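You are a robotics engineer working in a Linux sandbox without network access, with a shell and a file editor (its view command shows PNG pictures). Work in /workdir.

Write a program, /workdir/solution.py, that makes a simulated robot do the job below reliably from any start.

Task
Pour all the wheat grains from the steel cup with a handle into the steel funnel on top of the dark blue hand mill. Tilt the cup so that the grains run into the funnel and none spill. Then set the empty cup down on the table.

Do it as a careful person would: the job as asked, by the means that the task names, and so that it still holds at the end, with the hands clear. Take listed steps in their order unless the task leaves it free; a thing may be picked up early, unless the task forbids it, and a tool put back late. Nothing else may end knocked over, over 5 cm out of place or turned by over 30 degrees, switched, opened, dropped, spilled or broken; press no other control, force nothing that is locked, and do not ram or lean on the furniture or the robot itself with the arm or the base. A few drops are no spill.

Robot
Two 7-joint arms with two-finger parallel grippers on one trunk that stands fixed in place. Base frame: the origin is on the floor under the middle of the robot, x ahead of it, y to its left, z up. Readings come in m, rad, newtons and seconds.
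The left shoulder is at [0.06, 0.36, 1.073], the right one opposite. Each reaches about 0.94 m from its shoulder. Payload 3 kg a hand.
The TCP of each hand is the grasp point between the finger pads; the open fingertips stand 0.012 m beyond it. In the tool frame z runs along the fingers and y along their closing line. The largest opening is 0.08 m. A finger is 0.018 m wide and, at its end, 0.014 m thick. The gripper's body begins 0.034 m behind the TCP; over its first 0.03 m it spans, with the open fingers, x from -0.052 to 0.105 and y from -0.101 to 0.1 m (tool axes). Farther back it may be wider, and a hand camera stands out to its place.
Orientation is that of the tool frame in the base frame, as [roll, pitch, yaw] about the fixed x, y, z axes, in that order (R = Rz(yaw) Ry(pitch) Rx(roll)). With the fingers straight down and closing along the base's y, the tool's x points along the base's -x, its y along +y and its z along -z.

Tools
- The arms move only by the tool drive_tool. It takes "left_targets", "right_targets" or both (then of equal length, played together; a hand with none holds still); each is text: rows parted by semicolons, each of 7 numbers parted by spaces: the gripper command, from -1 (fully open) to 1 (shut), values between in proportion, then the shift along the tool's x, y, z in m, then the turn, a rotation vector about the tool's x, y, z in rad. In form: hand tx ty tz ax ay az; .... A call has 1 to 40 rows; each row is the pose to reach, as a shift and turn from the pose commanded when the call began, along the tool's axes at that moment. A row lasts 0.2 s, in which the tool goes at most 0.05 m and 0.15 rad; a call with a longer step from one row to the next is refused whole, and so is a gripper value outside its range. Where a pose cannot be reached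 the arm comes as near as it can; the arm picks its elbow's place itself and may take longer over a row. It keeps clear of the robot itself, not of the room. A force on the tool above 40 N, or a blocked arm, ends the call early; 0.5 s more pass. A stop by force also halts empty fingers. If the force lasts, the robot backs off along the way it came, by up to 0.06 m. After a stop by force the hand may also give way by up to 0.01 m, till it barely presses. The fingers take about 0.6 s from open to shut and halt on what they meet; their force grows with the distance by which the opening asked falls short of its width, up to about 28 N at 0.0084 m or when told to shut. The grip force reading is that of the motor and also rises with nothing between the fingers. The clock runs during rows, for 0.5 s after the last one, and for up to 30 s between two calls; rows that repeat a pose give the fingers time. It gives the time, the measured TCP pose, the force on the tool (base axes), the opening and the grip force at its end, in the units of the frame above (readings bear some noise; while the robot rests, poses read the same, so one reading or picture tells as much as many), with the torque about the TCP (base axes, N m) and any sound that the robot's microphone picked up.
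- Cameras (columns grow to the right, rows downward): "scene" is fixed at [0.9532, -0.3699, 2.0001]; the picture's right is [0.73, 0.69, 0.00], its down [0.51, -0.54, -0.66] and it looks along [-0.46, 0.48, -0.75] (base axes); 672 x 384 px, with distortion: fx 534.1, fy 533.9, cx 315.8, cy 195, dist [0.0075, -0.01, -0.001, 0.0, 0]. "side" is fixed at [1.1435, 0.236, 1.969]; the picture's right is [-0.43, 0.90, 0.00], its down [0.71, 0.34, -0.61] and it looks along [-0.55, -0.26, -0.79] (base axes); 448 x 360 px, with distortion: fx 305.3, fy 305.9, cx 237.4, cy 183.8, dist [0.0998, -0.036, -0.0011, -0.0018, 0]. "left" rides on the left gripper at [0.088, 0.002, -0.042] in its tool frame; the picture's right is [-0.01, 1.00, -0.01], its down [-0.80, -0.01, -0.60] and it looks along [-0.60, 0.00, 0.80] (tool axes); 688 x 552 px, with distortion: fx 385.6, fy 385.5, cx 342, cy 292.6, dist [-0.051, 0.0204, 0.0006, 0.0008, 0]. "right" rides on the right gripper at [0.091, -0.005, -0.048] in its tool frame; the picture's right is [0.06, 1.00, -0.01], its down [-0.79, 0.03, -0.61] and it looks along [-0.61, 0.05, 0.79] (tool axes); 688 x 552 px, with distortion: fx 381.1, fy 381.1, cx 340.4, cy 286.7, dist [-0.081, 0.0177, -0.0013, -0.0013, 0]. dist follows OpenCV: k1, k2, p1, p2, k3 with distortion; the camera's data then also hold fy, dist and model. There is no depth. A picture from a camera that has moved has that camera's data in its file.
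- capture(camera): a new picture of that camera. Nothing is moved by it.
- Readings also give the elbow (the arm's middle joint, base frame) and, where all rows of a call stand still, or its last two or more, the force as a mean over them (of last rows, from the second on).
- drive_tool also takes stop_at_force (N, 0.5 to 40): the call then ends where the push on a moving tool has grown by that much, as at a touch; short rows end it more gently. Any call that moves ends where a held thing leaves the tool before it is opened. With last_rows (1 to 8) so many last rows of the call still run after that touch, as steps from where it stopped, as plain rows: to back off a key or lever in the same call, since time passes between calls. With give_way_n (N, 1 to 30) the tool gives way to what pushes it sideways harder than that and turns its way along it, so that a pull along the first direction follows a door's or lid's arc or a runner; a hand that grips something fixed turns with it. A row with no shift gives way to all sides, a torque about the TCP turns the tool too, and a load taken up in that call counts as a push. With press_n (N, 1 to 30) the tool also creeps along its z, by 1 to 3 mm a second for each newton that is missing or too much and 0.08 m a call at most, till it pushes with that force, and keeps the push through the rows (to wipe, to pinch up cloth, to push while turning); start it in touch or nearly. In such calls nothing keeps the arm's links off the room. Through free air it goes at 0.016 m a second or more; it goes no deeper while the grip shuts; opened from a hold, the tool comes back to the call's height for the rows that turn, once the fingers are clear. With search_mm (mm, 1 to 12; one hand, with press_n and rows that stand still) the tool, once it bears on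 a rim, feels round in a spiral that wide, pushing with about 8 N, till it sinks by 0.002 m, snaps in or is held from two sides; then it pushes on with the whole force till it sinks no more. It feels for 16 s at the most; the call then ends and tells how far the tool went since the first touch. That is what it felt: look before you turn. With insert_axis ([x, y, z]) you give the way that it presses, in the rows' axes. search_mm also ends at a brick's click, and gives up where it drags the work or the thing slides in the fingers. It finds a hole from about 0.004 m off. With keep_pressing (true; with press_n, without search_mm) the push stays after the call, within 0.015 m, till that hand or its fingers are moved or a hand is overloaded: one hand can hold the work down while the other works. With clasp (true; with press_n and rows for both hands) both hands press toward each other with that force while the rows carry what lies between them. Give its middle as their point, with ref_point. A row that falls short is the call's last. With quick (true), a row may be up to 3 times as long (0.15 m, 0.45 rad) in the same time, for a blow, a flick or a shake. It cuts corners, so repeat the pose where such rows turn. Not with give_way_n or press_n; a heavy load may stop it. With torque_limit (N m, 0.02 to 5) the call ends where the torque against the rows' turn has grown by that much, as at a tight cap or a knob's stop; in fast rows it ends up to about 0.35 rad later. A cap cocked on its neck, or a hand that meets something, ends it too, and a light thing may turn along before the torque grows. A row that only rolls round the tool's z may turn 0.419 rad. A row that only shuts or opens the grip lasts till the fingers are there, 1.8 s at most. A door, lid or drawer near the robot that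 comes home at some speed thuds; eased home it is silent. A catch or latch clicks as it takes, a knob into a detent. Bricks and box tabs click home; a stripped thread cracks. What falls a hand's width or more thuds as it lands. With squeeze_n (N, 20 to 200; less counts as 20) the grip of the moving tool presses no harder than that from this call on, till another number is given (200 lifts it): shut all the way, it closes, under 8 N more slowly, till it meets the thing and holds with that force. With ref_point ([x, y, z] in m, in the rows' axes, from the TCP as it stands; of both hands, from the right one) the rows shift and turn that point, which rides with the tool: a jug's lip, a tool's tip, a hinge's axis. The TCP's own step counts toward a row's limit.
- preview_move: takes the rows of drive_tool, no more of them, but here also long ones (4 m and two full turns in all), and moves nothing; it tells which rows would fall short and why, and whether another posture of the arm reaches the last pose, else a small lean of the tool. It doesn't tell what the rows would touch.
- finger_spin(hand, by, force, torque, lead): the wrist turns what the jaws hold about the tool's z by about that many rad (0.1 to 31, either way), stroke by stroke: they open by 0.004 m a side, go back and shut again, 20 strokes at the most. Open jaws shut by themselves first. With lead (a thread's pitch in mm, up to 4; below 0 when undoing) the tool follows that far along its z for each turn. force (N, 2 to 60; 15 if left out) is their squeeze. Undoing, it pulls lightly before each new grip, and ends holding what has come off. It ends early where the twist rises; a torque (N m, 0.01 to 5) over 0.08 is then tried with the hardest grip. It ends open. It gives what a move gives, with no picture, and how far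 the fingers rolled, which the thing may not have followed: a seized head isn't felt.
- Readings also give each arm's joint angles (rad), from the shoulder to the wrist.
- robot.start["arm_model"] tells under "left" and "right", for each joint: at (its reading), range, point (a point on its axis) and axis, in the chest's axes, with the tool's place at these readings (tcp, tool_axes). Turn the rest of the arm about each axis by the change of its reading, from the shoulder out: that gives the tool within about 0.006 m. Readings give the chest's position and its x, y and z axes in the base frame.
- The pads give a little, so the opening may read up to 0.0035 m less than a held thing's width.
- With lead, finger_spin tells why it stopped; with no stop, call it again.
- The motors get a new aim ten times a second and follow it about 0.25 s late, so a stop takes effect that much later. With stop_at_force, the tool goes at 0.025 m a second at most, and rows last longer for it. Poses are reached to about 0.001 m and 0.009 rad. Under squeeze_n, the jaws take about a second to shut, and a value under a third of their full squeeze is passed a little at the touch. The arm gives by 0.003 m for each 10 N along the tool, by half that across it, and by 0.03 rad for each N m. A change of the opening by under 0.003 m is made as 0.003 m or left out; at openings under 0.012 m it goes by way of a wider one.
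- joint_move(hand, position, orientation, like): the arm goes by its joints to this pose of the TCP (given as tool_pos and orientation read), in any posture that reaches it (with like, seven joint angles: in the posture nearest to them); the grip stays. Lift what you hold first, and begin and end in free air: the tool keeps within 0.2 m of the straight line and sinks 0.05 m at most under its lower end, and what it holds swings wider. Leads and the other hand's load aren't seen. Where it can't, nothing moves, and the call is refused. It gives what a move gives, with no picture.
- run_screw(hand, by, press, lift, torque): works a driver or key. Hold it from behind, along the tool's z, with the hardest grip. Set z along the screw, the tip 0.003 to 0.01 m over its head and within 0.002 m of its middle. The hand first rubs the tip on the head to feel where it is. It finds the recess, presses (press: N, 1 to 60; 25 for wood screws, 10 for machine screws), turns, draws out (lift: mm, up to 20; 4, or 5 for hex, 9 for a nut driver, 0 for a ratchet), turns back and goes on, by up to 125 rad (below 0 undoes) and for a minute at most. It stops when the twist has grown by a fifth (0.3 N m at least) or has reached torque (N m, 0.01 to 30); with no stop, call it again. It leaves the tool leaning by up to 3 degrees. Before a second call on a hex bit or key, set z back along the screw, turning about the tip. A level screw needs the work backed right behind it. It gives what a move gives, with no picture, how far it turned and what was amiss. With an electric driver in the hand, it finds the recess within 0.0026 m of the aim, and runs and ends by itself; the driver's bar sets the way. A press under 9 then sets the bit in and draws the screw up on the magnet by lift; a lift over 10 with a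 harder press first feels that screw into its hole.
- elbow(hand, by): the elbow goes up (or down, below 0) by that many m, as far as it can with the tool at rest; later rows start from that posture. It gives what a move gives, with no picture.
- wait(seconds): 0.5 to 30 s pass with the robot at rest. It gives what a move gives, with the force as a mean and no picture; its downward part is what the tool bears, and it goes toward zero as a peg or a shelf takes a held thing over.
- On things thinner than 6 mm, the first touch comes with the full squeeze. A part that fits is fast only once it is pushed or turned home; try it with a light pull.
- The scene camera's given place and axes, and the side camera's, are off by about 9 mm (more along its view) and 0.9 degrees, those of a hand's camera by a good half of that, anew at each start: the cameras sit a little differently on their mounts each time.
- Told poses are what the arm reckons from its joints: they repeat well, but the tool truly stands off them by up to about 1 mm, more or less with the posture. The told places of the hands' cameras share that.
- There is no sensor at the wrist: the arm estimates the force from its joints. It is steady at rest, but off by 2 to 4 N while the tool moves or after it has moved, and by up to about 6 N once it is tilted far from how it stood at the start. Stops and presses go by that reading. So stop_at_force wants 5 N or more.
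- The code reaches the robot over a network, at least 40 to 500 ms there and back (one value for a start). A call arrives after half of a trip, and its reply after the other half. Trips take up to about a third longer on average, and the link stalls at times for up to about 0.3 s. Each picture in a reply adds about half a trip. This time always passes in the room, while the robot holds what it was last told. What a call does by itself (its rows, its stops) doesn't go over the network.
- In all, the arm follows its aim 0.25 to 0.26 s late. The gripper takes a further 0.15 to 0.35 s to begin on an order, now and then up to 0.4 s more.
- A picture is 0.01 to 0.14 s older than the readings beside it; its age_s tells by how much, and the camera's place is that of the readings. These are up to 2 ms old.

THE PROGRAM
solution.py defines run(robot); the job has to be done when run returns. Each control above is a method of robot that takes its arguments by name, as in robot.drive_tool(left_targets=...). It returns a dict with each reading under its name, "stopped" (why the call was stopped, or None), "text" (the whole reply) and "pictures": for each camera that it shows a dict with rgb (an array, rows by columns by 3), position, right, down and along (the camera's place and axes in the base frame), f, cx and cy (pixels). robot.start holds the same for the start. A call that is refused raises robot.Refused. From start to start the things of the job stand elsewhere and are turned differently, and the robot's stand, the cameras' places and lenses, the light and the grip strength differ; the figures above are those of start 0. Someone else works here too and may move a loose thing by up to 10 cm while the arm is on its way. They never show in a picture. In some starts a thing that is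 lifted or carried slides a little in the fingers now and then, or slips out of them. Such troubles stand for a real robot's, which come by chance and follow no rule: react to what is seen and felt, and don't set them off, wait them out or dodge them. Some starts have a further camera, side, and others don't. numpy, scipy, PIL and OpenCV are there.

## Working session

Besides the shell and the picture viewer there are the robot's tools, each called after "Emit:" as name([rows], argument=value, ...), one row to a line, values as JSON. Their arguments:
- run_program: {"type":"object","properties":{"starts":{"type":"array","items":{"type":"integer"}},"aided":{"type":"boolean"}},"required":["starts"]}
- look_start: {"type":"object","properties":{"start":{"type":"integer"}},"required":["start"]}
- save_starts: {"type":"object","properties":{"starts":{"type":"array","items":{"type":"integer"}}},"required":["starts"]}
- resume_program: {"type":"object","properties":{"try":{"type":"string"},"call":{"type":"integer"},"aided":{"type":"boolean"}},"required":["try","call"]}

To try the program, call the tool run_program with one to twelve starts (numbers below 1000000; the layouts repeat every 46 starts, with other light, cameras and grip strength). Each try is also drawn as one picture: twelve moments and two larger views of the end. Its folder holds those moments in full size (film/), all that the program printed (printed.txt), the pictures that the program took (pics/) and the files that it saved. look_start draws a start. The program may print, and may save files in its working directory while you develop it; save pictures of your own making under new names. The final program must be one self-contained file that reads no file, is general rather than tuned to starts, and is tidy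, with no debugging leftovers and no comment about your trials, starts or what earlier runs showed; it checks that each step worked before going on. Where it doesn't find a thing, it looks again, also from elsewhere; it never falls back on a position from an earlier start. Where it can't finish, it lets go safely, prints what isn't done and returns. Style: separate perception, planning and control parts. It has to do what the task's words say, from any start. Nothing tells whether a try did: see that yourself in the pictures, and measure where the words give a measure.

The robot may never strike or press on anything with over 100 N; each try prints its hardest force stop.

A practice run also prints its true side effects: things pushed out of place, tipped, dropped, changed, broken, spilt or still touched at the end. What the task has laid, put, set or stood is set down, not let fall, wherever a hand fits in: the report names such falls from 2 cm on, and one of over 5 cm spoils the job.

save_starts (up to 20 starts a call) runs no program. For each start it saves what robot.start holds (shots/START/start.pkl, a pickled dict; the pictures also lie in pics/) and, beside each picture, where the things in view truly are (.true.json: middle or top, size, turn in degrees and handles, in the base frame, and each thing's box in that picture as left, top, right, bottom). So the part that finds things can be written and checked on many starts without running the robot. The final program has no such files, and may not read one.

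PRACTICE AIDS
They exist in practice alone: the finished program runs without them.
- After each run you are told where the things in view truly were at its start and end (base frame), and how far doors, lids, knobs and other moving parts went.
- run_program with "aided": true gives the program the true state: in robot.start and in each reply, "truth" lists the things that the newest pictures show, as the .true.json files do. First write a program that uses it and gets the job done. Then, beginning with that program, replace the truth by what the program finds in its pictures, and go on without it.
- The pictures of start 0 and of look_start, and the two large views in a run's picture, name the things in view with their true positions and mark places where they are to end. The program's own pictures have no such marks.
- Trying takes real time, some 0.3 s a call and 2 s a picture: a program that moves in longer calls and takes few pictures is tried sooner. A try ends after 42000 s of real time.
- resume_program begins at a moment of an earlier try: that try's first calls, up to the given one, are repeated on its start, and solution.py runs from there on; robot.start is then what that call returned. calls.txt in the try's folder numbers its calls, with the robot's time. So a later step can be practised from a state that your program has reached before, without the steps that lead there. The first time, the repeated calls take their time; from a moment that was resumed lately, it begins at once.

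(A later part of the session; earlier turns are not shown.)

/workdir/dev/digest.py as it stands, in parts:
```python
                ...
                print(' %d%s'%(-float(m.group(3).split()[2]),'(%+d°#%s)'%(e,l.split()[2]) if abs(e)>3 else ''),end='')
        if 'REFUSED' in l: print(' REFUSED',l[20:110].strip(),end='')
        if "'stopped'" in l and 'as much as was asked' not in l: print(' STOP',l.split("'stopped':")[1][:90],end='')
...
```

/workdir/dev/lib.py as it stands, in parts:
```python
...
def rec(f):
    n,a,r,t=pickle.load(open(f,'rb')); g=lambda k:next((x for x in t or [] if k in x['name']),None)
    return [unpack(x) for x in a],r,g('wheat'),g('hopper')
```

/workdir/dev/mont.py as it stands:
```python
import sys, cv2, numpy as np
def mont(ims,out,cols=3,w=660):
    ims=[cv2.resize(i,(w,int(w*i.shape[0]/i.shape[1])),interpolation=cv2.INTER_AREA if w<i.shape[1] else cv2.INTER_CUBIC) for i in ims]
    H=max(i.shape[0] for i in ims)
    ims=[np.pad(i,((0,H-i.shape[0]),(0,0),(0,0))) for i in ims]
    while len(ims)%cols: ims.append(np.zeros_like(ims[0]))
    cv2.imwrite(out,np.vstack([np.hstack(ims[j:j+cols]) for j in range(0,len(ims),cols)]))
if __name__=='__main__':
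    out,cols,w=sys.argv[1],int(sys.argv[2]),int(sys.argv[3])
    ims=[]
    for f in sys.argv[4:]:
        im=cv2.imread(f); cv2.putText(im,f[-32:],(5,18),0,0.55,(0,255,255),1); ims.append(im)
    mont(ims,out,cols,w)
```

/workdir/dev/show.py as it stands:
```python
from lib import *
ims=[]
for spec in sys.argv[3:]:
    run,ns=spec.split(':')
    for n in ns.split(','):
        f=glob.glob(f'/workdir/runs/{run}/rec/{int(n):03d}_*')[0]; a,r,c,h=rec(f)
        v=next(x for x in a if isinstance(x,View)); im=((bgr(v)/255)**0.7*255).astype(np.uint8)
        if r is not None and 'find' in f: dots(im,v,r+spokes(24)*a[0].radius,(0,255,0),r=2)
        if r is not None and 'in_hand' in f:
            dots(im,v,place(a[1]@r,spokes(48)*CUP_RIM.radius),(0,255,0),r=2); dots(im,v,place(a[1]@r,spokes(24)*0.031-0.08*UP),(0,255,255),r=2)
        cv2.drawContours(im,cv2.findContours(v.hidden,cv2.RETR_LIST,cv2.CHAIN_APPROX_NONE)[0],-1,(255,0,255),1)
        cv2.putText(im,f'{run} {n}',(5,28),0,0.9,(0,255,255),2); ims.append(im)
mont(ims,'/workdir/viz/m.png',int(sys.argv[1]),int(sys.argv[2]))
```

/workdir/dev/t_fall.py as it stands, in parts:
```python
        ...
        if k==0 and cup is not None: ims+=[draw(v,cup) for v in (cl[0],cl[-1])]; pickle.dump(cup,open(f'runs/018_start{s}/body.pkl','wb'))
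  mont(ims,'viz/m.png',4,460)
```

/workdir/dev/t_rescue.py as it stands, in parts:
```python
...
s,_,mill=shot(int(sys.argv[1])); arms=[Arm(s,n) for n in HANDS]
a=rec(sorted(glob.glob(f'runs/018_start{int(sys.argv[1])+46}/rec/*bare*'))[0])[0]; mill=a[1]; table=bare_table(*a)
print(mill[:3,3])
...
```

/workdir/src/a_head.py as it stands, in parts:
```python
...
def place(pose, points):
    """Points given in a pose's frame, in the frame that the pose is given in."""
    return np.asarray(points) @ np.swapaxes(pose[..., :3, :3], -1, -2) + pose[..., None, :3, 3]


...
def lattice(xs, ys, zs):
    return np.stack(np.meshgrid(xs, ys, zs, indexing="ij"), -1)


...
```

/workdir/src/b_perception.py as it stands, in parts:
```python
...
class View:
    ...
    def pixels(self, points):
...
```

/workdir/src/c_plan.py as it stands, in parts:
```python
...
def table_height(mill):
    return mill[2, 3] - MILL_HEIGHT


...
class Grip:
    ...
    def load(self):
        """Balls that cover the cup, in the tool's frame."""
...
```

Emit:
run_program(starts=[46,49,54,55,57,69,51,52,56,59,61,64], aided=true)

```text
start 46: the program ran to its end; ended at 439 s after 192 calls; force stops 0; side effects: wheat cup tipped; wheat cup is still touched; picture: runs/019_start46/film.png
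truly, at the start (base frame, m): cup of wheat middle [0.795, 0.213, 0.907], turned -48.0 degrees; grain mill's hopper middle [0.749, -0.159, 1.182], turned 3.0 degrees
truly, at the end (base frame, m): cup of wheat middle [0.557, 0.298, 0.895], turned 16.0 degrees; grain mill's hopper middle [0.749, -0.159, 1.182], turned 3.0 degrees; kitchen scale tare button middle [0.457, 0.128, 0.883], slid to -0.0 (shut 0.0, open 0.002); kitchen scale middle [0.543, 0.073, 0.873], turned -155.0 degrees; grain mill crank grip middle [0.61, -0.165, 0.934], turned to 0.0 degrees (shut 0.0, open 360.0); grain mill crank middle [0.663, -0.163, 1.032], turned to 0.0 degrees (shut 0.0, open 360.0)
truly, parts that move: grain mill crank turns from 0 (shut) to 360 (open) degrees: 0 at the start, 0 to 0 on the way, 0 at the end; burr screw turns from 0 (shut) to 90 (open) degrees: 0 at the start, 0 to 0 on the way, 0 at the end; kitchen scale tare button slides from 0 (shut) to 2 (open) mm: -0 at the start, -0 to -0 on the way, -0 at the end; grain mill crank grip turns from 0 (shut) to 360 (open) degrees: 0 at the start, 0 to 0 on the way, 0 at the end
Looking again, because the cup has slid toward the fingertips.
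Not done: no place was found to stand the cup. The cup has been poured.

start 49: the program ran to its end; ended at 239 s after 129 calls; force stops 0; side effects: none; picture: runs/019_start49/film.png
truly, at the start (base frame, m): cup of wheat middle [0.683, 0.231, 0.908], turned 67.0 degrees; grain mill's hopper middle [0.753, -0.345, 1.183], turned 3.0 degrees
truly, at the end (base frame, m): cup of wheat middle [0.638, 0.119, 0.908], turned -93.0 degrees; grain mill's hopper middle [0.753, -0.345, 1.183], turned 3.0 degrees
truly, parts that move: grain mill crank turns from 0 (shut) to 360 (open) degrees: 0 at the start, 0 to 0 on the way, 0 at the end; burr screw turns from 0 (shut) to 90 (open) degrees: 0 at the start, 0 to 0 on the way, 0 at the end; kitchen scale tare button slides from 0 (shut) to 2 (open) mm: -0 at the start, -0 to -0 on the way, -0 at the end; table right north drawer slides from 0 (shut) to 288 (open) mm: 0 at the start, 0 to 0 on the way, 0 at the end; grain mill crank grip turns from 0 (shut) to 360 (open) degrees: 0 at the start, 0 to 0 on the way, 0 at the end
The wheat is in the funnel and the empty cup stands on the table.

start 54: the program ran to its end; ended at 148 s after 84 calls; force stops 0; side effects: none; picture: runs/019_start54/film.png
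truly, at the start (base frame, m): cup of wheat middle [0.675, 0.248, 0.899], turned 76.0 degrees; grain mill's hopper middle [0.667, -0.213, 1.174], turned 5.0 degrees
truly, at the end (base frame, m): cup of wheat middle [0.37, 0.258, 0.899], turned 122.0 degrees; grain mill's hopper middle [0.667, -0.213, 1.174], turned 5.0 degrees
truly, parts that move: burr screw turns from 0 (shut) to 90 (open) degrees: 0 at the start, 0 to 0 on the way, 0 at the end; grain mill crank turns from 0 (shut) to 360 (open) degrees: 0 at the start, 0 to 0 on the way, 0 at the end; kitchen scale tare button slides from 0 (shut) to 2 (open) mm: -0 at the start, -0 to -0 on the way, -0 at the end; grain mill crank grip turns from 0 (shut) to 360 (open) degrees: 0 at the start, 0 to 0 on the way, 0 at the end
The wheat is in the funnel and the empty cup stands on the table.

start 55: the program ran to its end; ended at 502 s after 227 calls; force stops 0; side effects: wheat cup tipped; picture: runs/019_start55/film.png
truly, at the start (base frame, m): cup of wheat middle [0.694, 0.121, 0.893], turned 9.0 degrees; grain mill's hopper middle [0.666, -0.1, 1.168], turned 5.0 degrees
truly, at the end (base frame, m): cup of wheat middle [0.252, -0.315, 0.017], turned -31.0 degrees; grain mill's hopper middle [0.666, -0.1, 1.168], turned 5.0 degrees
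truly, parts that move: grain mill crank turns from 0 (shut) to 360 (open) degrees: 0 at the start, 0 to 0 on the way, 0 at the end; burr screw turns from 0 (shut) to 90 (open) degrees: 0 at the start, 0 to 0 on the way, 0 at the end; kitchen scale tare button slides from 0 (shut) to 2 (open) mm: -0 at the start, -0 to -0 on the way, -0 at the end; grain mill crank grip turns from 0 (shut) to 360 (open) degrees: 0 at the start, 0 to 0 on the way, 0 at the end; table left south drawer slides from 0 (shut) to 288 (open) mm: 0 at the start, 0 to 0 on the way, 0 at the end; tortilla press lever turns from -8 (shut) to 95 (open) degrees: 95 at the start, 95 to 95 on the way, 95 at the end
Not done: the cup was not found on the table. The cup has been poured.

start 57: the program ran to its end; ended at 200 s after 98 calls; force stops 0; side effects: none; picture: runs/019_start57/film.png
truly, at the start (base frame, m): cup of wheat middle [0.372, 0.157, 0.902], turned -156.0 degrees; grain mill's hopper middle [0.661, -0.249, 1.177], turned 4.0 degrees
truly, at the end (base frame, m): cup of wheat middle [0.504, 0.311, 0.902], turned -29.0 degrees; grain mill's hopper middle [0.661, -0.249, 1.177], turned 4.0 degrees
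truly, parts that move: grain mill crank turns from 0 (shut) to 360 (open) degrees: 0 at the start, 0 to 0 on the way, 0 at the end; burr screw turns from 0 (shut) to 90 (open) degrees: 0 at the start, 0 to 0 on the way, 0 at the end; kitchen scale tare button slides from 0 (shut) to 2 (open) mm: -0 at the start, -0 to -0 on the way, -0 at the end; grain mill crank grip turns from 0 (shut) to 360 (open) degrees: 0 at the start, 0 to 0 on the way, 0 at the end
The wheat is in the funnel and the empty cup stands on the table.

start 69: the program ran to its end; ended at 268 s after 129 calls; force stops 0; side effects: wheat cup tipped; picture: runs/019_start69/film.png
truly, at the start (base frame, m): cup of wheat middle [0.748, 0.383, 0.896], turned -37.0 degrees; grain mill's hopper middle [0.711, -0.083, 1.171], turned 4.0 degrees
truly, at the end (base frame, m): cup of wheat middle [0.429, -0.109, 0.896], turned -23.0 degrees; grain mill's hopper middle [0.711, -0.083, 1.171], turned 4.0 degrees
truly, parts that move: grain mill crank turns from 0 (shut) to 360 (open) degrees: 0 at the start, 0 to 0 on the way, 0 at the end; burr screw turns from 0 (shut) to 90 (open) degrees: 0 at the start, 0 to 0 on the way, 0 at the end; kitchen scale tare button slides from 0 (shut) to 2 (open) mm: -0 at the start, -0 to -0 on the way, -0 at the end; grain mill crank grip turns from 0 (shut) to 360 (open) degrees: 0 at the start, 0 to 0 on the way, 0 at the end; table left south drawer slides from 0 (shut) to 288 (open) mm: 0 at the start, 0 to 0 on the way, 0 at the end; tortilla press lever turns from -8 (shut) to 95 (open) degrees: 95 at the start, 95 to 95 on the way, 95 at the end
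Not done: the right arm found no free way. The cup has been poured.

start 51: the program ran to its end; ended at 253 s after 127 calls; force stops 0; side effects: none; picture: runs/019_start51/film.png
truly, at the start (base frame, m): cup of wheat middle [0.704, 0.084, 0.904], turned -44.0 degrees; grain mill's hopper middle [0.735, -0.133, 1.179], turned 1.0 degrees
truly, at the end (base frame, m): cup of wheat middle [0.679, 0.285, 0.904], turned -59.0 degrees; grain mill's hopper middle [0.735, -0.133, 1.179], turned 1.0 degrees
truly, parts that move: grain mill crank turns from 0 (shut) to 360 (open) degrees: 0 at the start, 0 to 0 on the way, 0 at the end; burr screw turns from 0 (shut) to 90 (open) degrees: 0 at the start, 0 to 0 on the way, 0 at the end; grain mill crank grip turns from 0 (shut) to 360 (open) degrees: 0 at the start, 0 to 0 on the way, 0 at the end; kitchen scale tare button slides from 0 (shut) to 2 (open) mm: -0 at the start, -0 to -0 on the way, -0 at the end; table right north drawer slides from 0 (shut) to 288 (open) mm: 0 at the start, 0 to 0 on the way, 0 at the end
The wheat is in the funnel and the empty cup stands on the table.

start 52: the program ran to its end; ended at 165 s after 89 calls; force stops 0; side effects: none; picture: runs/019_start52/film.png
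truly, at the start (base frame, m): cup of wheat middle [0.863, 0.299, 0.899], turned -62.0 degrees; grain mill's hopper middle [0.717, -0.139, 1.174], turned 5.0 degrees
truly, at the end (base frame, m): cup of wheat middle [0.485, -0.1, 0.899], turned -65.0 degrees; grain mill's hopper middle [0.717, -0.139, 1.174], turned 5.0 degrees
truly, parts that move: grain mill crank turns from 0 (shut) to 360 (open) degrees: 0 at the start, 0 to 0 on the way, 0 at the end; burr screw turns from 0 (shut) to 90 (open) degrees: 0 at the start, 0 to 0 on the way, 0 at the end; kitchen scale tare button slides from 0 (shut) to 2 (open) mm: -0 at the start, -0 to -0 on the way, -0 at the end; grain mill crank grip turns from 0 (shut) to 360 (open) degrees: 0 at the start, 0 to 0 on the way, 0 at the end
The wheat is in the funnel and the empty cup stands on the table.

start 56: the program ran to its end; ended at 257 s after 136 calls; force stops 0; side effects: none; picture: runs/019_start56/film.png
truly, at the start (base frame, m): cup of wheat middle [0.819, -0.043, 0.901], turned -175.0 degrees; grain mill's hopper middle [0.691, -0.177, 1.176], turned -6.0 degrees
truly, at the end (base frame, m): cup of wheat middle [0.477, 0.264, 0.901], turned 30.0 degrees; grain mill's hopper middle [0.691, -0.177, 1.176], turned -6.0 degrees
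truly, parts that move: grain mill crank turns from 0 (shut) to 360 (open) degrees: 0 at the start, 0 to 0 on the way, 0 at the end; burr screw turns from 0 (shut) to 90 (open) degrees: 0 at the start, 0 to 0 on the way, 0 at the end; grain mill crank grip turns from 0 (shut) to 360 (open) degrees: 0 at the start, 0 to 0 on the way, 0 at the end; kitchen scale tare button slides from 0 (shut) to 2 (open) mm: -0 at the start, -0 to -0 on the way, -0 at the end; table left south drawer slides from 0 (shut) to 288 (open) mm: 0 at the start, 0 to 0 on the way, 0 at the end
The wheat is in the funnel and the empty cup stands on the table.

start 59: the program ran to its end; ended at 380 s after 168 calls; force stops 0; side effects: wheat cup tipped; picture: runs/019_start59/film.png
truly, at the start (base frame, m): cup of wheat middle [0.75, 0.215, 0.899], turned 120.0 degrees; grain mill's hopper middle [0.728, -0.211, 1.174], turned 3.0 degrees
truly, at the end (base frame, m): grain mill's hopper middle [0.728, -0.211, 1.174], turned 3.0 degrees
truly, parts that move: grain mill crank turns from 0 (shut) to 360 (open) degrees: 0 at the start, 0 to 0 on the way, 0 at the end; burr screw turns from 0 (shut) to 90 (open) degrees: 0 at the start, 0 to 0 on the way, 0 at the end; kitchen scale tare button slides from 0 (shut) to 2 (open) mm: -0 at the start, -0 to -0 on the way, -0 at the end; grain mill crank grip turns from 0 (shut) to 360 (open) degrees: 0 at the start, 0 to 0 on the way, 0 at the end; tortilla press lever turns from -8 (shut) to 95 (open) degrees: 95 at the start, 95 to 95 on the way, 95 at the end; table left south drawer slides from 0 (shut) to 288 (open) mm: 0 at the start, 0 to 0 on the way, 0 at the end
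Looking again, because the cup has slid toward the fingertips.
Not done: the cup was not found on the table. The cup has been poured.

start 61: the program ran to its end; ended at 761 s after 285 calls; force stops 0; side effects: wheat cup tipped; picture: runs/019_start61/film.png
truly, at the start (base frame, m): cup of wheat middle [0.489, 0.533, 0.902], turned 52.0 degrees; grain mill's hopper middle [0.7, -0.087, 1.177], turned 3.0 degrees
truly, at the end (base frame, m): cup of wheat middle [0.454, -0.1, 0.886], turned -61.0 degrees; grain mill's hopper middle [0.7, -0.087, 1.177], turned 3.0 degrees
truly, parts that move: grain mill crank turns from 0 (shut) to 360 (open) degrees: 0 at the start, 0 to 0.1 on the way, 0.1 at the end; kitchen scale tare button slides from 0 (shut) to 2 (open) mm: -0 at the start, -0 to -0 on the way, -0 at the end; grain mill crank grip turns from 0 (shut) to 360 (open) degrees: 0 at the start, 0 to 4.4 on the way, 4.2 at the end; table right north drawer slides from 0 (shut) to 288 (open) mm: 0 at the start, 0 to 0 on the way, 0 at the end
Looking again, because the left arm found no free way.
Looking again, because the left arm found no free way.
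Looking again, because neither hand can get at the cup.
Looking again, because neither hand can get at the cup.
Looking again, because neither hand can get at the cup.
Looking again, because neither hand can get at the cup.
Looking again, because neither hand can get at the cup.
Looking again, because neither hand can get at the cup.
Looking again, because neither hand can get at the cup.
Looking again, because neither hand can get at the cup.
Looking again, because neither hand can get at the cup.
Looking again, because neither hand can get at the cup.
Not done: the cup was not seen empty. The cup has been poured.

start 64: the program ran to its end; ended at 319 s after 152 calls; force stops 0; side effects: none; picture: runs/019_start64/film.png
truly, at the start (base frame, m): cup of wheat middle [0.728, 0.267, 0.894], turned 126.0 degrees; grain mill's hopper middle [0.693, -0.184, 1.169], turned -2.0 degrees
truly, at the end (base frame, m): cup of wheat middle [0.513, 0.358, 0.894], turned 125.0 degrees; grain mill's hopper middle [0.693, -0.184, 1.169], turned -2.0 degrees
truly, parts that move: grain mill crank turns from 0 (shut) to 360 (open) degrees: 0 at the start, 0 to 0 on the way, 0 at the end; burr screw turns from 0 (shut) to 90 (open) degrees: 0 at the start, 0 to 0 on the way, 0 at the end; kitchen scale tare button slides from 0 (shut) to 2 (open) mm: -0 at the start, -0 to -0 on the way, -0 at the end; grain mill crank grip turns from 0 (shut) to 360 (open) degrees: 0 at the start, 0 to 0 on the way, 0 at the end
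Looking again, because the cup is no longer where it was seen.
The wheat is in the funnel and the empty cup stands on the table.
```

```bash
cd /workdir && sed -i "s/        if 'REFUSED' in l/        if 'fallen_cup' in l or ('cup_again' in l and 'true 0 ' not in l): print('\\\\n     ',' '.join(l.split()[2:]),end='')\n        if 'REFUSED' in l/" dev/digest.py; python3 dev/digest.py 019 | cut -c1-260
```

```text
== 019_start46 Looking again, because the cup has slid toward the fingertips. Not done: no place was found to stand the cup. The cup has been poured.  F[ 0.5  0.  -0.2]
   left ease 0.86 cost 0.45 side -1 pitch 70 ang 236 spot [0.48  0.336 0.949] :: g3.0 24 23 23 23 24 24
   right ease 0.94 cost 0.09 side -1 pitch 79 ang 200 POUR :: g3.0 27 21 21 21 20 21
   right ease 0.90 cost 0.09 side -1 pitch 79 ang 200 POUR :: g3.2 27 g3.0 22 23 23 23 21 22 find:NONE#51 find:NONE#52 find:NONE#53
      55 fallen_cup tilt 86.6 true 85 err [ 1. -3. 2.]
   left ease 0.44 cost 0.31 side -1 pitch 62 ang 188 spot [0.48  0.416 0.949] ::
      56 cup_again tilt 86.3 true 85 err [-1. -0. 0.]
      57 cup_again tilt 85.9 true 85 err [-1. -1. 1.] g6.2 20 19 19 STOP  'stopped in row 13 (left hand): the held thing left the tool; the commanded pose is now t
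      65 fallen_cup tilt 85.4 true 85 err [ 1. -0. 1.]
   right ease 0.34 cost 0.49 side -1 pitch 54 ang 56 spot [0.728 0.112 0.949] ::
      66 cup_again tilt 86.5 true 85 err [ 0. -1. 1.]
      67 cup_again tilt 85.9 true 85 err [ 0. -1. 1.] g3.5 13 g5.3 NONE#69 23(+12°#70) 28(+14°#71) g5.1 28(-20°#72) 27(-22°#73) 28(-21°#74) g4.1 NONE#75 NONE#76 g2.3 28(+9°#77) NONE#78 NONE#79
   min room 0.006
== 019_start49 OK  F[3.1 0.5 0.2]
   left ease 1.00 cost 0.36 side 1 pitch 79 ang 164 spot [0.476 0.16  0.95 ] :: g2.9 28 24 24 26 26 25
   right ease 1.00 cost 0.15 side -1 pitch 79 ang 200 POUR :: g2.9 29 22 22 23 20 22 22 find:NONE#36 find:NONE#37 find:NONE#38
      40 fallen_cup tilt 87.3 true 85 err [2. 2. 1.]
   left ease 0.52 cost 0.30 side -1 pitch 62 ang 176 spot [0.636 0.144 0.95 ] ::
      41 cup_again tilt 86.8 true 85 err [1. 1. 1.]
      42 cup_again tilt 86.1 true 85 err [1. 1. 2.] g6.1 21 21 21(+3°#45) 19 20 20
   min room 0.016
== 019_start51 OK  F[-0.3  0.8 -0.3]
   left ease 1.00 cost 0.38 side 1 pitch 70 ang 200 spot [0.472 0.34  0.946] :: g3.0 24 24 24 24 24 24
   right ease 0.98 cost 0.09 side -1 pitch 79 ang 200 POUR :: g3.0 28 27 29 27 g2.6 28 27 27
      37 fallen_cup tilt 87.0 true 85 err [ 1. -2. 1.]
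   left ease 0.52 cost 0.30 side -1 pitch 62 ang 176 spot [0.664 0.304 0.946] ::
      38 cup_again tilt 86.9 true 85 err [ 2. -1. -1.]
      39 cup_again tilt 86.3 true 85 err [ 1. -1. -0.] g5.6 21 21 21 21 21 21 yawerr 4#52
   min room 0.017
== 019_start52 OK  F[-1.3 -0.6 -0.2]
   left ease 1.00 cost 0.30 side -1 pitch 79 ang 164 spot [ 0.464 -0.056  0.941] :: g3.1 26 27 27 27 27 28
   right ease 1.00 cost 0.07 side -1 pitch 79 ang 200 POUR :: g2.9 28 29 29 29 27 27 27
   min room 0.018
== 019_start54 OK  F[-0.2 -3.1 -1.6]
   left ease 0.96 cost 0.39 side -1 pitch 70 ang 164 spot [0.38  0.236 0.939] :: g2.9 22 22 22 23 22 22
   right ease 1.00 cost 0.11 side -1 pitch 79 ang 200 POUR :: g3.5 28 g2.9 28 28 29 27 28 28
   min room 0.018
== 019_start55 Not done: the cup was not found on the table. The cup has been poured.  F[ 0.4  1.9 -1.5]
   left ease 1.00 cost 0.46 side 1 pitch 62 ang 200 spot [0.372 0.268 0.933] :: g2.9 19 19(+3°#12) 20(+3°#13) 19 19 19
   right ease 1.00 cost 0.09 side -1 pitch 79 ang 200 POUR :: g2.9 26 27 29 28 28 28 28 find:NONE#39 find:NONE#40 find:NONE#41 find:NONE#42 find:NONE#43 find:NONE#44
      45 fallen_cup NONE
      46 fallen_cup NONE find:NONE#50 find:NONE#51 find:NONE#52
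      53 fallen_cup NONE
      54 fallen_cup NONE
      55 fallen_cup NONE
   min room 0.017
== 019_start56 OK  F[-0.   1.3 -0.1]
   left ease 1.00 cost 0.67 side -1 pitch 54 ang 236 spot [0.448 0.236 0.943] :: g3.4 14 15 15 15 15 15
   right ease 1.00 cost 0.11 side 1 pitch 79 ang 200 POUR :: g2.9 27 27 27 28 26 27 27 find:NONE#36 find:NONE#37
      41 fallen_cup tilt 31.0 true 30 err [-1. 3. 1.]
   right ease 1.00 cost 0.29 side -1 pitch 62 ang 128 spot [0.456 0.252 0.943] ::
      42 cup_again tilt 30.7 true 30 err [-1. 2. 2.]
      43 cup_again tilt 31.0 true 30 err [-1. 2. 2.] g3.0 19 g2.9 15 15 16 16 15 yawerr -5#56
   min room 0.018
== 019_start57 OK  F[-2.2  0.3 -0.7]
   right ease 1.00 cost 0.07 side -1 pitch 79 ang 200 POUR :: g3.0 27 28 27 25 26 26 g2.7 26 find:NONE#21 find:NONE#22 find:NONE#23
      25 fallen_cup tilt 86.7 true 85 err [-0. 0. 1.]
   left ease 0.66 cost 0.53 side 1 pitch 54 ang 176 spot [0.484 0.324 0.943] ::
      26 cup_again tilt 86.6 true 85 err [1. 1. 0.]
      27 cup_again tilt 86.4 true 85 err [-0. 0. 0.] g6.0 14 13 14 14 14 14
   min room 0.016
== 019_start59 Looking again, because the cup has slid toward the fingertips. Not done: the cup was not found on the table. The cup has been poured.  F[-0.2  2.   0.1]
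   left ease 1.00 cost 0.35 side 1 pitch 79 ang 200 spot [0.456 0.216 0.941] :: g2.9 29 29 29 30 29 29
   right ease 1.00 cost 0.09 side -1 pitch 79 ang 200 POUR :: g2.9 28 22 21 22 21 22 22
   right ease 1.00 cost 0.09 side -1 pitch 79 ang 200 POUR :: g2.9 28 28 28 27 28 28 28
      55 fallen_cup NONE
      59 fallen_cup NONE
      60 fallen_cup NONE
   min room 0.016
== 019_start61 Looking again, because the left arm found no free way. Looking again, because the left arm found no free way. Looking again, because neither hand can get at the cup. Looking again, because neither hand can get at the cup. Looking again, because 
   left ease 0.98 cost 0.44 side 1 pitch 70 ang 236 spot [0.404 0.296 0.942] :: g2.8 23 23 23 22 22 23
   right ease 1.00 cost 0.09 side -1 pitch 79 ang 200 POUR :: g2.8 27 28 27 27 28 29 29 STOP  'stopped in row 10 (right hand): the held thing left the tool; the commanded pose is now 
      37 fallen_cup tilt 88.0 true 85 err [2. 2. 0.]
   left ease 0.52 cost 0.32 side 1 pitch 62 ang 176 spot [0.428 0.376 0.942] :: REFUSED _move it found no way there; nothing moved REFUSED _move it found no way there; nothing moved REFUSED _move it found no way there; nothing moved REFUSED _move it found no w
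      42 fallen_cup tilt 87.5 true 85 err [2. 2. 1.]
   left ease 0.54 cost 0.70 side 1 pitch 62 ang 176 spot [ 0.48  -0.236  0.942] :: REFUSED _move it found no way there; nothing moved REFUSED _move it found no way there; nothing moved REFUSED _move it found no way there; nothing moved REFUSED _move it found n
      47 fallen_cup tilt 87.9 true 85 err [3. 3. 0.]
   None ::
      52 fallen_cup tilt 88.0 true 85 err [3. 3. 0.]
   None ::
      57 fallen_cup tilt 88.2 true 85 err [3. 2. 1.]
   None ::
      62 fallen_cup tilt 87.1 true 85 err [2. 2. 2.]
   None ::
      67 fallen_cup tilt 87.8 true 85 err [3. 2. 1.]
   None ::
      72 fallen_cup tilt 87.6 true 85 err [2. 2. 2.]
   None ::
      77 fallen_cup tilt 87.7 true 85 err [2. 2. 1.]
   None ::
      82 fallen_cup tilt 87.4 true 85 err [2. 2. 1.]
   None ::
      87 fallen_cup tilt 88.0 true 85 err [2. 2. 2.]
   None ::
      92 fallen_cup tilt 87.9 true 85 err [2. 2. 1.]
   None ::
   min room 0.016
== 019_start64 Looking again, because the cup is no longer where it was seen. OK  F[-1.1 -1.4 -1. ]
   left ease 1.00 cost 0.34 side 1 pitch 79 ang 164 spot [ 0.428 -0.004  0.935] :: g2.9 28 28 28 27 27 27
   right ease 1.00 cost 0.13 side -1 pitch 79 ang 200 POUR :: g2.9 27 26 27 27 26 27 27 find:NONE#36 find:NONE#37 find:NONE#38
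      40 fallen_cup tilt 68.2 true 67 err [-1. -1. 1.]
   left ease 1.00 cost 0.04 side 1 pitch 79 ang 176 spot [0.524 0.336 0.935] ::
      41 cup_again tilt 67.8 true 67 err [-0. -1. 2.]
      42 cup_again NONE
      47 fallen_cup tilt 84.7 true 85 err [-1. 0. 0.]
   left ease 0.77 cost 0.31 side 1 pitch 62 ang 176 spot [0.524 0.336 0.935] ::
      48 cup_again tilt 85.9 true 85 err [-2. -0. -2.]
      49 cup_again tilt 85.5 true 85 err [-1. -1. 0.] g6.2 20 21 21 21 19 20
   min room 0.016
== 019_start69 Not done: the right arm found no free way. The cup has been poured.  F[ 0.7 -1.8 -1.8]
   left ease 1.00 cost 0.28 side -1 pitch 79 ang 164 spot [0.636 0.176 0.936] :: g3.3 28 28 28 28 28 28
   right ease 1.00 cost 0.08 side -1 pitch 79 ang 200 POUR :: g3.0 27 26 25 26 27 25 g2.6 25
      36 fallen_cup NONE find:NONE#40 find:NONE#41 find:NONE#42
      43 fallen_cup NONE
   min room 0.016
```

```bash
cd /workdir && for s in 46 49 51 52 54 55 56 57 59 61 64 69; do echo -n "$s "; grep " wait" runs/019_start$s/log.txt | cut -c1-42 | tr '\n' ' '; echo; done; grep -A3 -B3 REFUSED runs/019_start69/log.txt | tail -22 | cut -c1-220; cat > dev/v_path.py <<'E'
from lib import *
import re
ims=[]
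for d in sorted(glob.glob(f'runs/{sys.argv[1]}_*')):
    a=rec(sorted(glob.glob(d+'/rec/*bare*'))[0])[0]; v,mill=a
    L=lattice(np.arange(1.05,0.1,-0.002),np.arange(0.6,-0.6,-0.002),[table_height(mill)])[:,:,0]
    im=np.ascontiguousarray(cv2.remap(v.rgb,v.pixels(L),None,cv2.INTER_LINEAR)[:,:,::-1].astype(np.uint8))
    px=lambda p:(int((0.6-p[1])/0.002),int((1.05-p[0])/0.002))
    cv2.circle(im,px(mill[:3,3]),37,(255,255,255),2)
    P=[]
    for f in sorted(glob.glob(d+'/rec/*in_hand*')):
        n,a,r,t=pickle.load(open(f,'rb'))
        if r is not None: P.append(place(a[1]@r,[[0,0,-0.04]])[0])
    for p,q in zip(P,P[1:]): cv2.line(im,px(p),px(q),(0,255,0),2); cv2.circle(im,px(q),4,(0,0,255),-1)
    cv2.putText(im,d[5:],(5,28),0,0.9,(0,255,255),2); ims.append(im)
mont(ims,'viz/m.png',4,480)
E
dev/py dev/v_path.py 019
```

```text
46  210.7 wait r [ 0.765 -0.179  1.359] q [-0  226.2 wait r [0.511 0.112 1.212] q [ 0.26 
49  114.8 wait r [ 0.767 -0.365  1.355] q [-0  129.2 wait r [ 0.521 -0.025  1.176] q [ 0 
51  126.8 wait r [ 0.755 -0.145  1.351] q [-0  142.8 wait r [0.456 0.289 1.081] q [ 0.55 
52  128.1 wait r [ 0.737 -0.15   1.346] q [ 0  142.4 wait r [ 0.451 -0.056  1.076] q [ 0 
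54  106.1 wait r [ 0.654 -0.236  1.345] q [ 0  121.3 wait r [0.41  0.217 1.022] q [ 0.78 
55  117.9 wait r [ 0.689 -0.107  1.339] q [-0  132.2 wait r [0.435 0.1   1.191] q [ 0.4  
56  126.8 wait r [ 0.67  -0.163  1.348] q [ 0  142.0 wait r [ 0.426 -0.032  1.202] q [ 0 
57   70.0 wait r [ 0.645 -0.268  1.348] q [-0   82.8 wait r [0.494 0.039 1.233] q [ 0.48 
59  187.5 wait r [ 0.747 -0.224  1.346] q [-0  203.2 wait r [0.499 0.092 1.162] q [ 0.46 
61  121.1 wait r [ 0.72  -0.095  1.346] q [-0  134.1 wait r [ 0.516 -0.027  1.272] q [ 0 
64  114.0 wait r [ 0.712 -0.2    1.339] q [ 0  130.7 wait r [ 0.454 -0.026  1.02 ] q [ 0 
69  124.2 wait r [ 0.733 -0.098  1.344] q [-0  137.5 wait r [0.504 0.053 1.197] q [ 0.27 
```

View /workdir/viz/m.png

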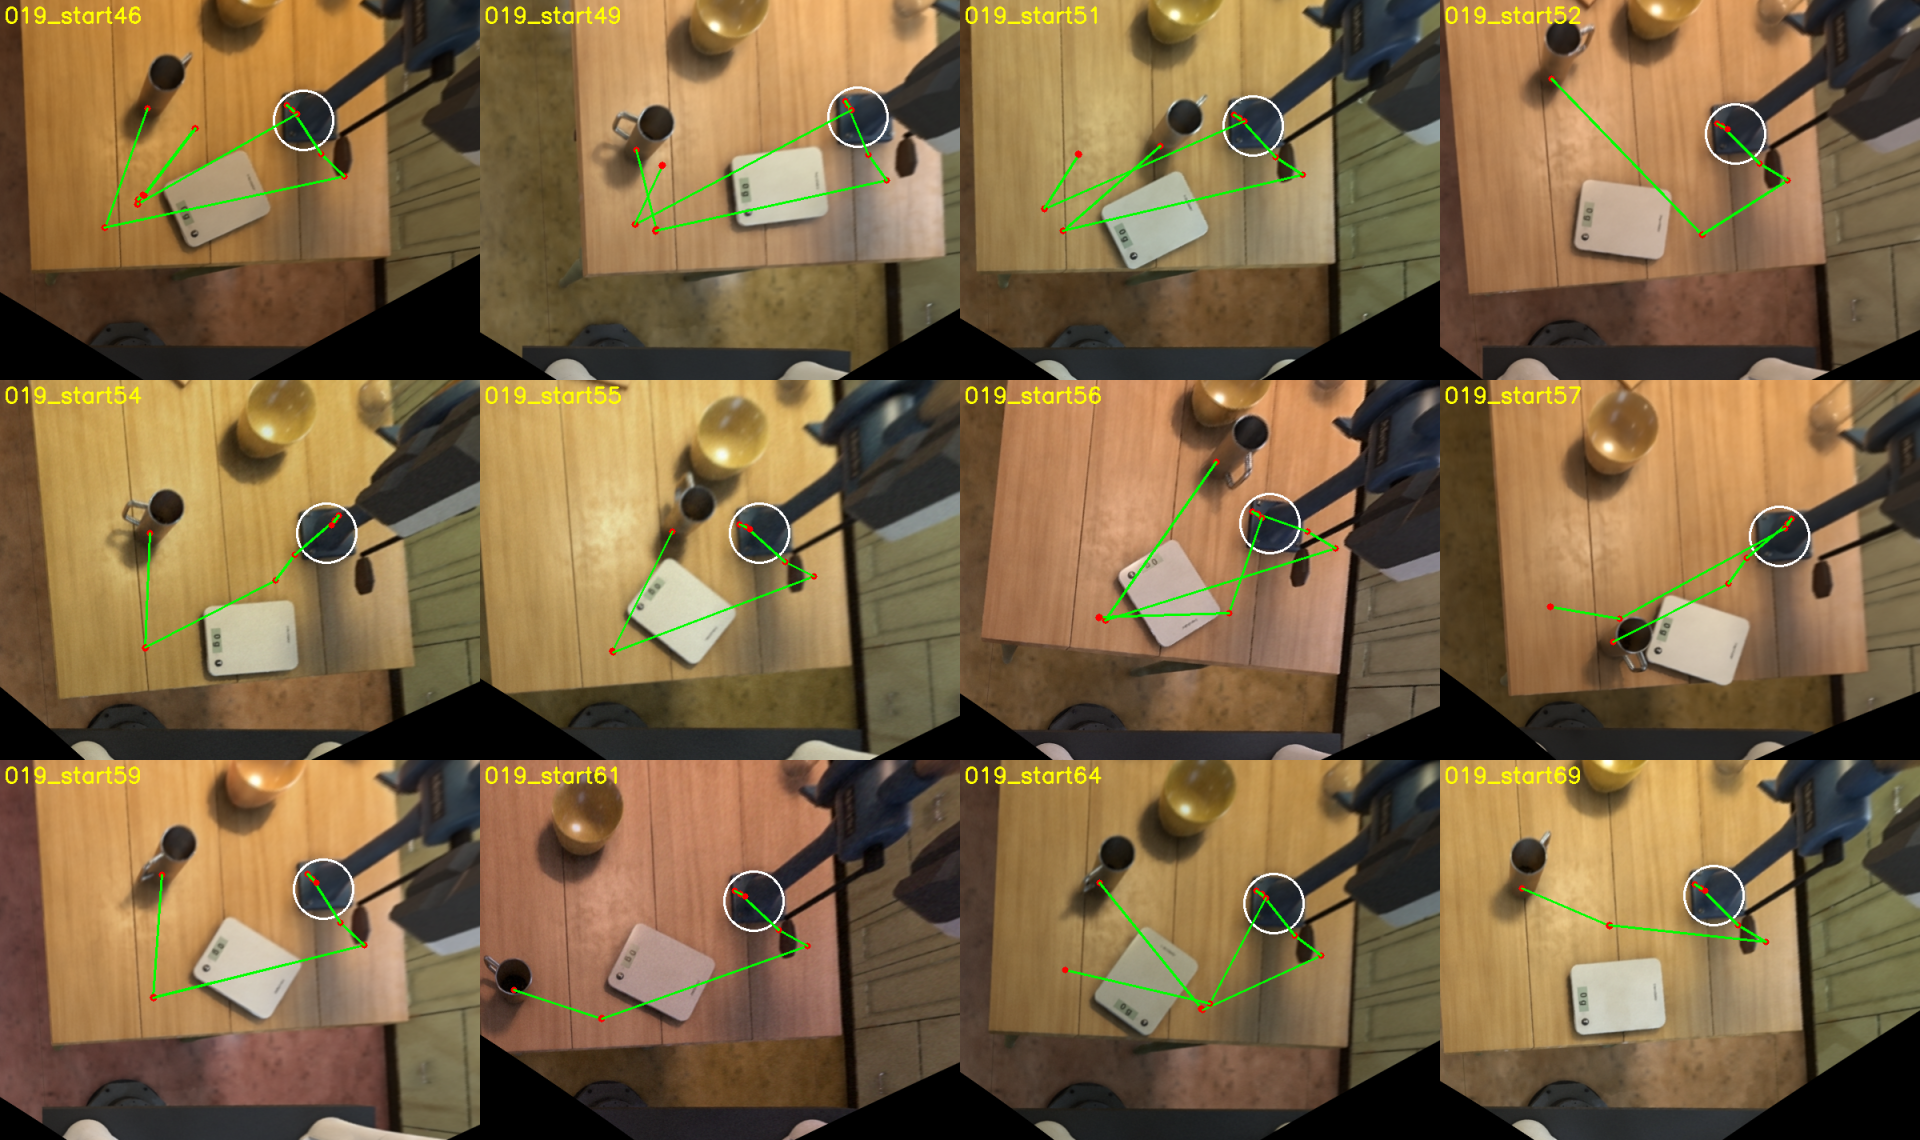

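```bash
cd /workdir && tail -32 runs/019_start69/log.txt | cut -c1-200; echo; grep -B8 -A6 -m1 REFUSED runs/019_start61/log.txt | cut -c1-200; dev/py dev/show.py 4 480 019_start69:40 019_start46:58,60,68,69,70 019_start49:43,45
```

```text
 157.9 joint r [ 0.388 -0.02   1.066] q [ 0.51  0.14  0.38  1.88 -0.2   1.7   0.01] dq 0.01 room 0.141 gap 0.0356 F [ 2. -0. -2.] 
 159.4 joint r [0.389 0.043 1.057] q [ 0.78  0.43  0.39  1.61 -0.64  1.98 -0.52] dq 0.00 room 0.187 gap 0.0356 F [ 3. -3. -0.] 
 159.4 SEE 36 fallen_cup NONE
 191.6 joint l [0.32  0.45  1.454] q [ 0.16 -0.58 -0.23  1.55 -0.15  2.15 -0.29] dq 0.05 room 0.420 gap 0.0363 F [2. 1. 2.] 
 194.0 joint r [ 0.458 -0.189  1.305] q [ 0.47 -0.09  0.15  1.58 -0.42  2.07 -0.36] dq 0.12 room 0.173 gap 0.0356 F [ 3.  0. -0.] 
 195.8 joint r [ 0.319 -0.45   1.453] q [ 0.39 -0.61 -0.32  1.55 -0.22  2.17 -0.18] dq 0.00 room 0.415 gap 0.0356 F [ 2.  1. -1.] 
 195.8 SEE 37 bare_table 
 195.8 SEE 38 locate_cups [array([ 1.01 , -0.324,  0.936])] true ([0.429, -0.109, 0.896], 180)
 195.8 SEE 39 locate_newcomers [array([ 0.39 , -0.08 ,  0.891]), array([ 1.06 , -0.35 ,  0.891])] true ([0.429, -0.109, 0.896], 180)
 198.2 joint l [0.321 0.45  1.453] q [ 0.32 -0.6  -0.3   1.55 -0.2   2.16 -0.66] dq 0.02 room 0.417 gap 0.0363 F [ 1. -0.  2.] 
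 200.7 joint r [ 0.524 -0.425  1.438] q [ 0.21 -0.28 -0.16  1.5  -0.38  1.66 -0.75] dq 0.02 room 0.358 gap 0.0356 F [ 3.  0. -0.] 
 202.2 joint r [ 0.715 -0.4    1.362] q [ 0.22  0.06 -0.17  1.46 -0.53  1.15 -1.32] dq 0.16 room 0.216 gap 0.0356 F [ 2.  1. -0.] 
 203.7 joint r [ 0.853 -0.365  1.227] q [-0.08  0.4   0.14  1.42 -0.7   0.64 -1.88] dq 0.01 room 0.082 gap 0.0356 F [ 3. -2.  2.] 
 206.0 joint r [ 0.912 -0.327  1.074] q [-0.24  0.74  0.3   1.37 -0.88  0.13 -2.44] dq 0.00 room 0.100 gap 0.0356 F [ 2. -2.  2.] 
 206.0 SEE 40 find NONE
 208.5 joint r [ 0.915 -0.398  1.067] q [-0.26  0.74  0.27  1.35 -0.31  0.26 -1.5 ] dq 0.01 room 0.122 gap 0.0356 F [ 4. -0.  3.] 
 210.5 joint r [ 0.905 -0.44   1.052] q [-0.29  0.74  0.26  1.33  0.26  0.4  -0.56] dq 0.01 room 0.143 gap 0.0356 F [2. 1. 2.] 
 212.5 joint r [ 0.902 -0.431  1.029] q [-0.31  0.77  0.26  1.29  0.81  0.55  0.36] dq 0.01 room 0.127 gap 0.0356 F [ 4. -0.  1.] 
 214.5 joint r [ 0.912 -0.41   1.043] q [-0.3   0.81  0.22  1.24  1.37  0.71  1.28] dq 0.01 room 0.124 gap 0.0356 F [0. 0. 2.] 
 214.5 SEE 41 find NONE
 217.1 joint r [ 0.937 -0.39   1.074] q [-0.06  0.89 -0.1   0.97  1.07  0.81  1.76] dq 0.01 room 0.168 gap 0.0356 F [ 2. -1.  1.] 
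 217.1 SEE 42 find NONE
 221.3 joint r [ 0.468 -0.09   1.433] q [ 0.31 -0.55  0.04  2.07  1.07  1.    1.23] dq 0.00 room 0.256 gap 0.0356 F [1. 1. 0.] 
 223.5 joint r [ 0.432 -0.113  1.083] q [ 0.13 -0.14  0.22  2.21  0.58  1.45  0.85] dq 0.01 room 0.091 gap 0.0356 F [ 0.  3. -1.] 
 225.2 joint r [ 0.388 -0.071  1.089] q [ 0.18 -0.39  0.39  2.42  0.53  1.14  1.35] dq 0.03 room 0.147 gap 0.0356 F [ 0.  3. -1.] 
 227.4 joint r [ 0.381 -0.078  1.089] q [ 0.27 -0.23  0.34  2.22  0.26  1.42  0.51] dq 0.02 room 0.149 gap 0.0356 F [ 1. -0. -2.] 
 229.3 joint r [ 0.447 -0.174  1.057] q [ 0.04 -0.11  0.05  2.34  0.85  1.49  0.81] dq 0.07 room 0.086 gap 0.0356 F [-0.  2. -3.] 
 231.4 joint r [ 0.415 -0.091  1.187] q [ 0.52 -0.08  0.04  1.83  0.17  1.82  0.49] dq 0.05 room 0.123 gap 0.0356 F [ 1.  1. -2.] 
 233.4 joint r [0.442 0.016 1.056] q [ 0.75  0.66  0.16  1.2  -0.25  2.24 -0.18] dq 0.02 room 0.094 gap 0.0356 F [ 1. -0. -3.] 
 233.4 SEE 43 fallen_cup NONE
 266.1 joint r [ 0.435 -0.143  1.343] q [ 0.58 -0.01  0.11  1.35 -0.33  2.22 -0.38] dq 0.05 room 0.212 gap 0.0356 F [ 2.  1. -1.] 
 267.9 joint r [ 0.32  -0.45   1.453] q [ 0.48 -0.63 -0.35  1.55 -0.26  2.18 -0.57] dq 0.01 room 0.412 gap 0.0356 F [3. 1. 0.] 

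 160.3 joint r [0.414 0.023 1.049] q [ 0.77  0.41  0.35  1.66 -0.66  1.92 -0.55] dq 0.02 room 0.172 gap 0.036 F [ 2. -2.  2.] 
 162.9 joint r [ 0.422 -0.144  1.102] q [ 0.27 -0.38  0.26  2.37  0.06  1.21 -0.56] dq 0.01 room 0.126 gap 0.036 F [ 1. -1.  0.] 
 162.9 SEE 36 cup_pose yaw -61 true -61.0
 162.9 SEE 37 fallen_cup tilt 88.0 true 85 err [2. 2. 0.]
 162.9 PLAN left ease 0.52 cost 0.32 side 1 pitch 62 ang 176 spot [0.428 0.376 0.942]
 195.8 joint r [ 0.32  -0.45   1.453] q [ 0.39 -0.61 -0.32  1.54 -0.22  2.17 -0.62] dq 0.03 room 0.409 gap 0.036 F [ 2.  0. -0.] 
 197.2 drive l [0.32  0.45  1.453] q [ 0.07 -0.56 -0.19  1.55 -0.12  2.15 -0.77]  room 0.416 gap 0.036 F [0. 2. 1.] 
 199.0 joint l [0.478 0.157 1.263] q [ 0.48 -0.04  0.24  1.68 -0.58  1.95 -0.9 ] dq 0.03 room 0.165 gap 0.036 F [-1.  2.  1.] 
 199.0 REFUSED joint_move it found no way there; nothing moved
 201.4 joint l [ 0.418 -0.032  1.13 ] q [ 0.7   0.22  0.45  1.74 -0.78  1.83 -0.98] dq 0.02 room 0.135 gap 0.036 F [-2. -2. -0.] 
 201.4 REFUSED joint_move it found no way there; nothing moved
 202.9 joint l [ 0.341 -0.105  1.053] q [ 0.83  0.36  0.55  1.79 -0.9   1.78 -1.06] dq 0.00 room 0.176 gap 0.036 F [-2. -2.  1.] 
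 202.9 REFUSED joint_move it found no way there; nothing moved
 205.1 joint l [ 0.262 -0.179  1.077] q [ 0.87  0.36  0.73  1.8  -1.08  1.72 -1.01] dq 0.01 room 0.198 gap 0.036 F [-2. -2.  0.] 
 205.1 REFUSED joint_move it found no way there; nothing moved
```

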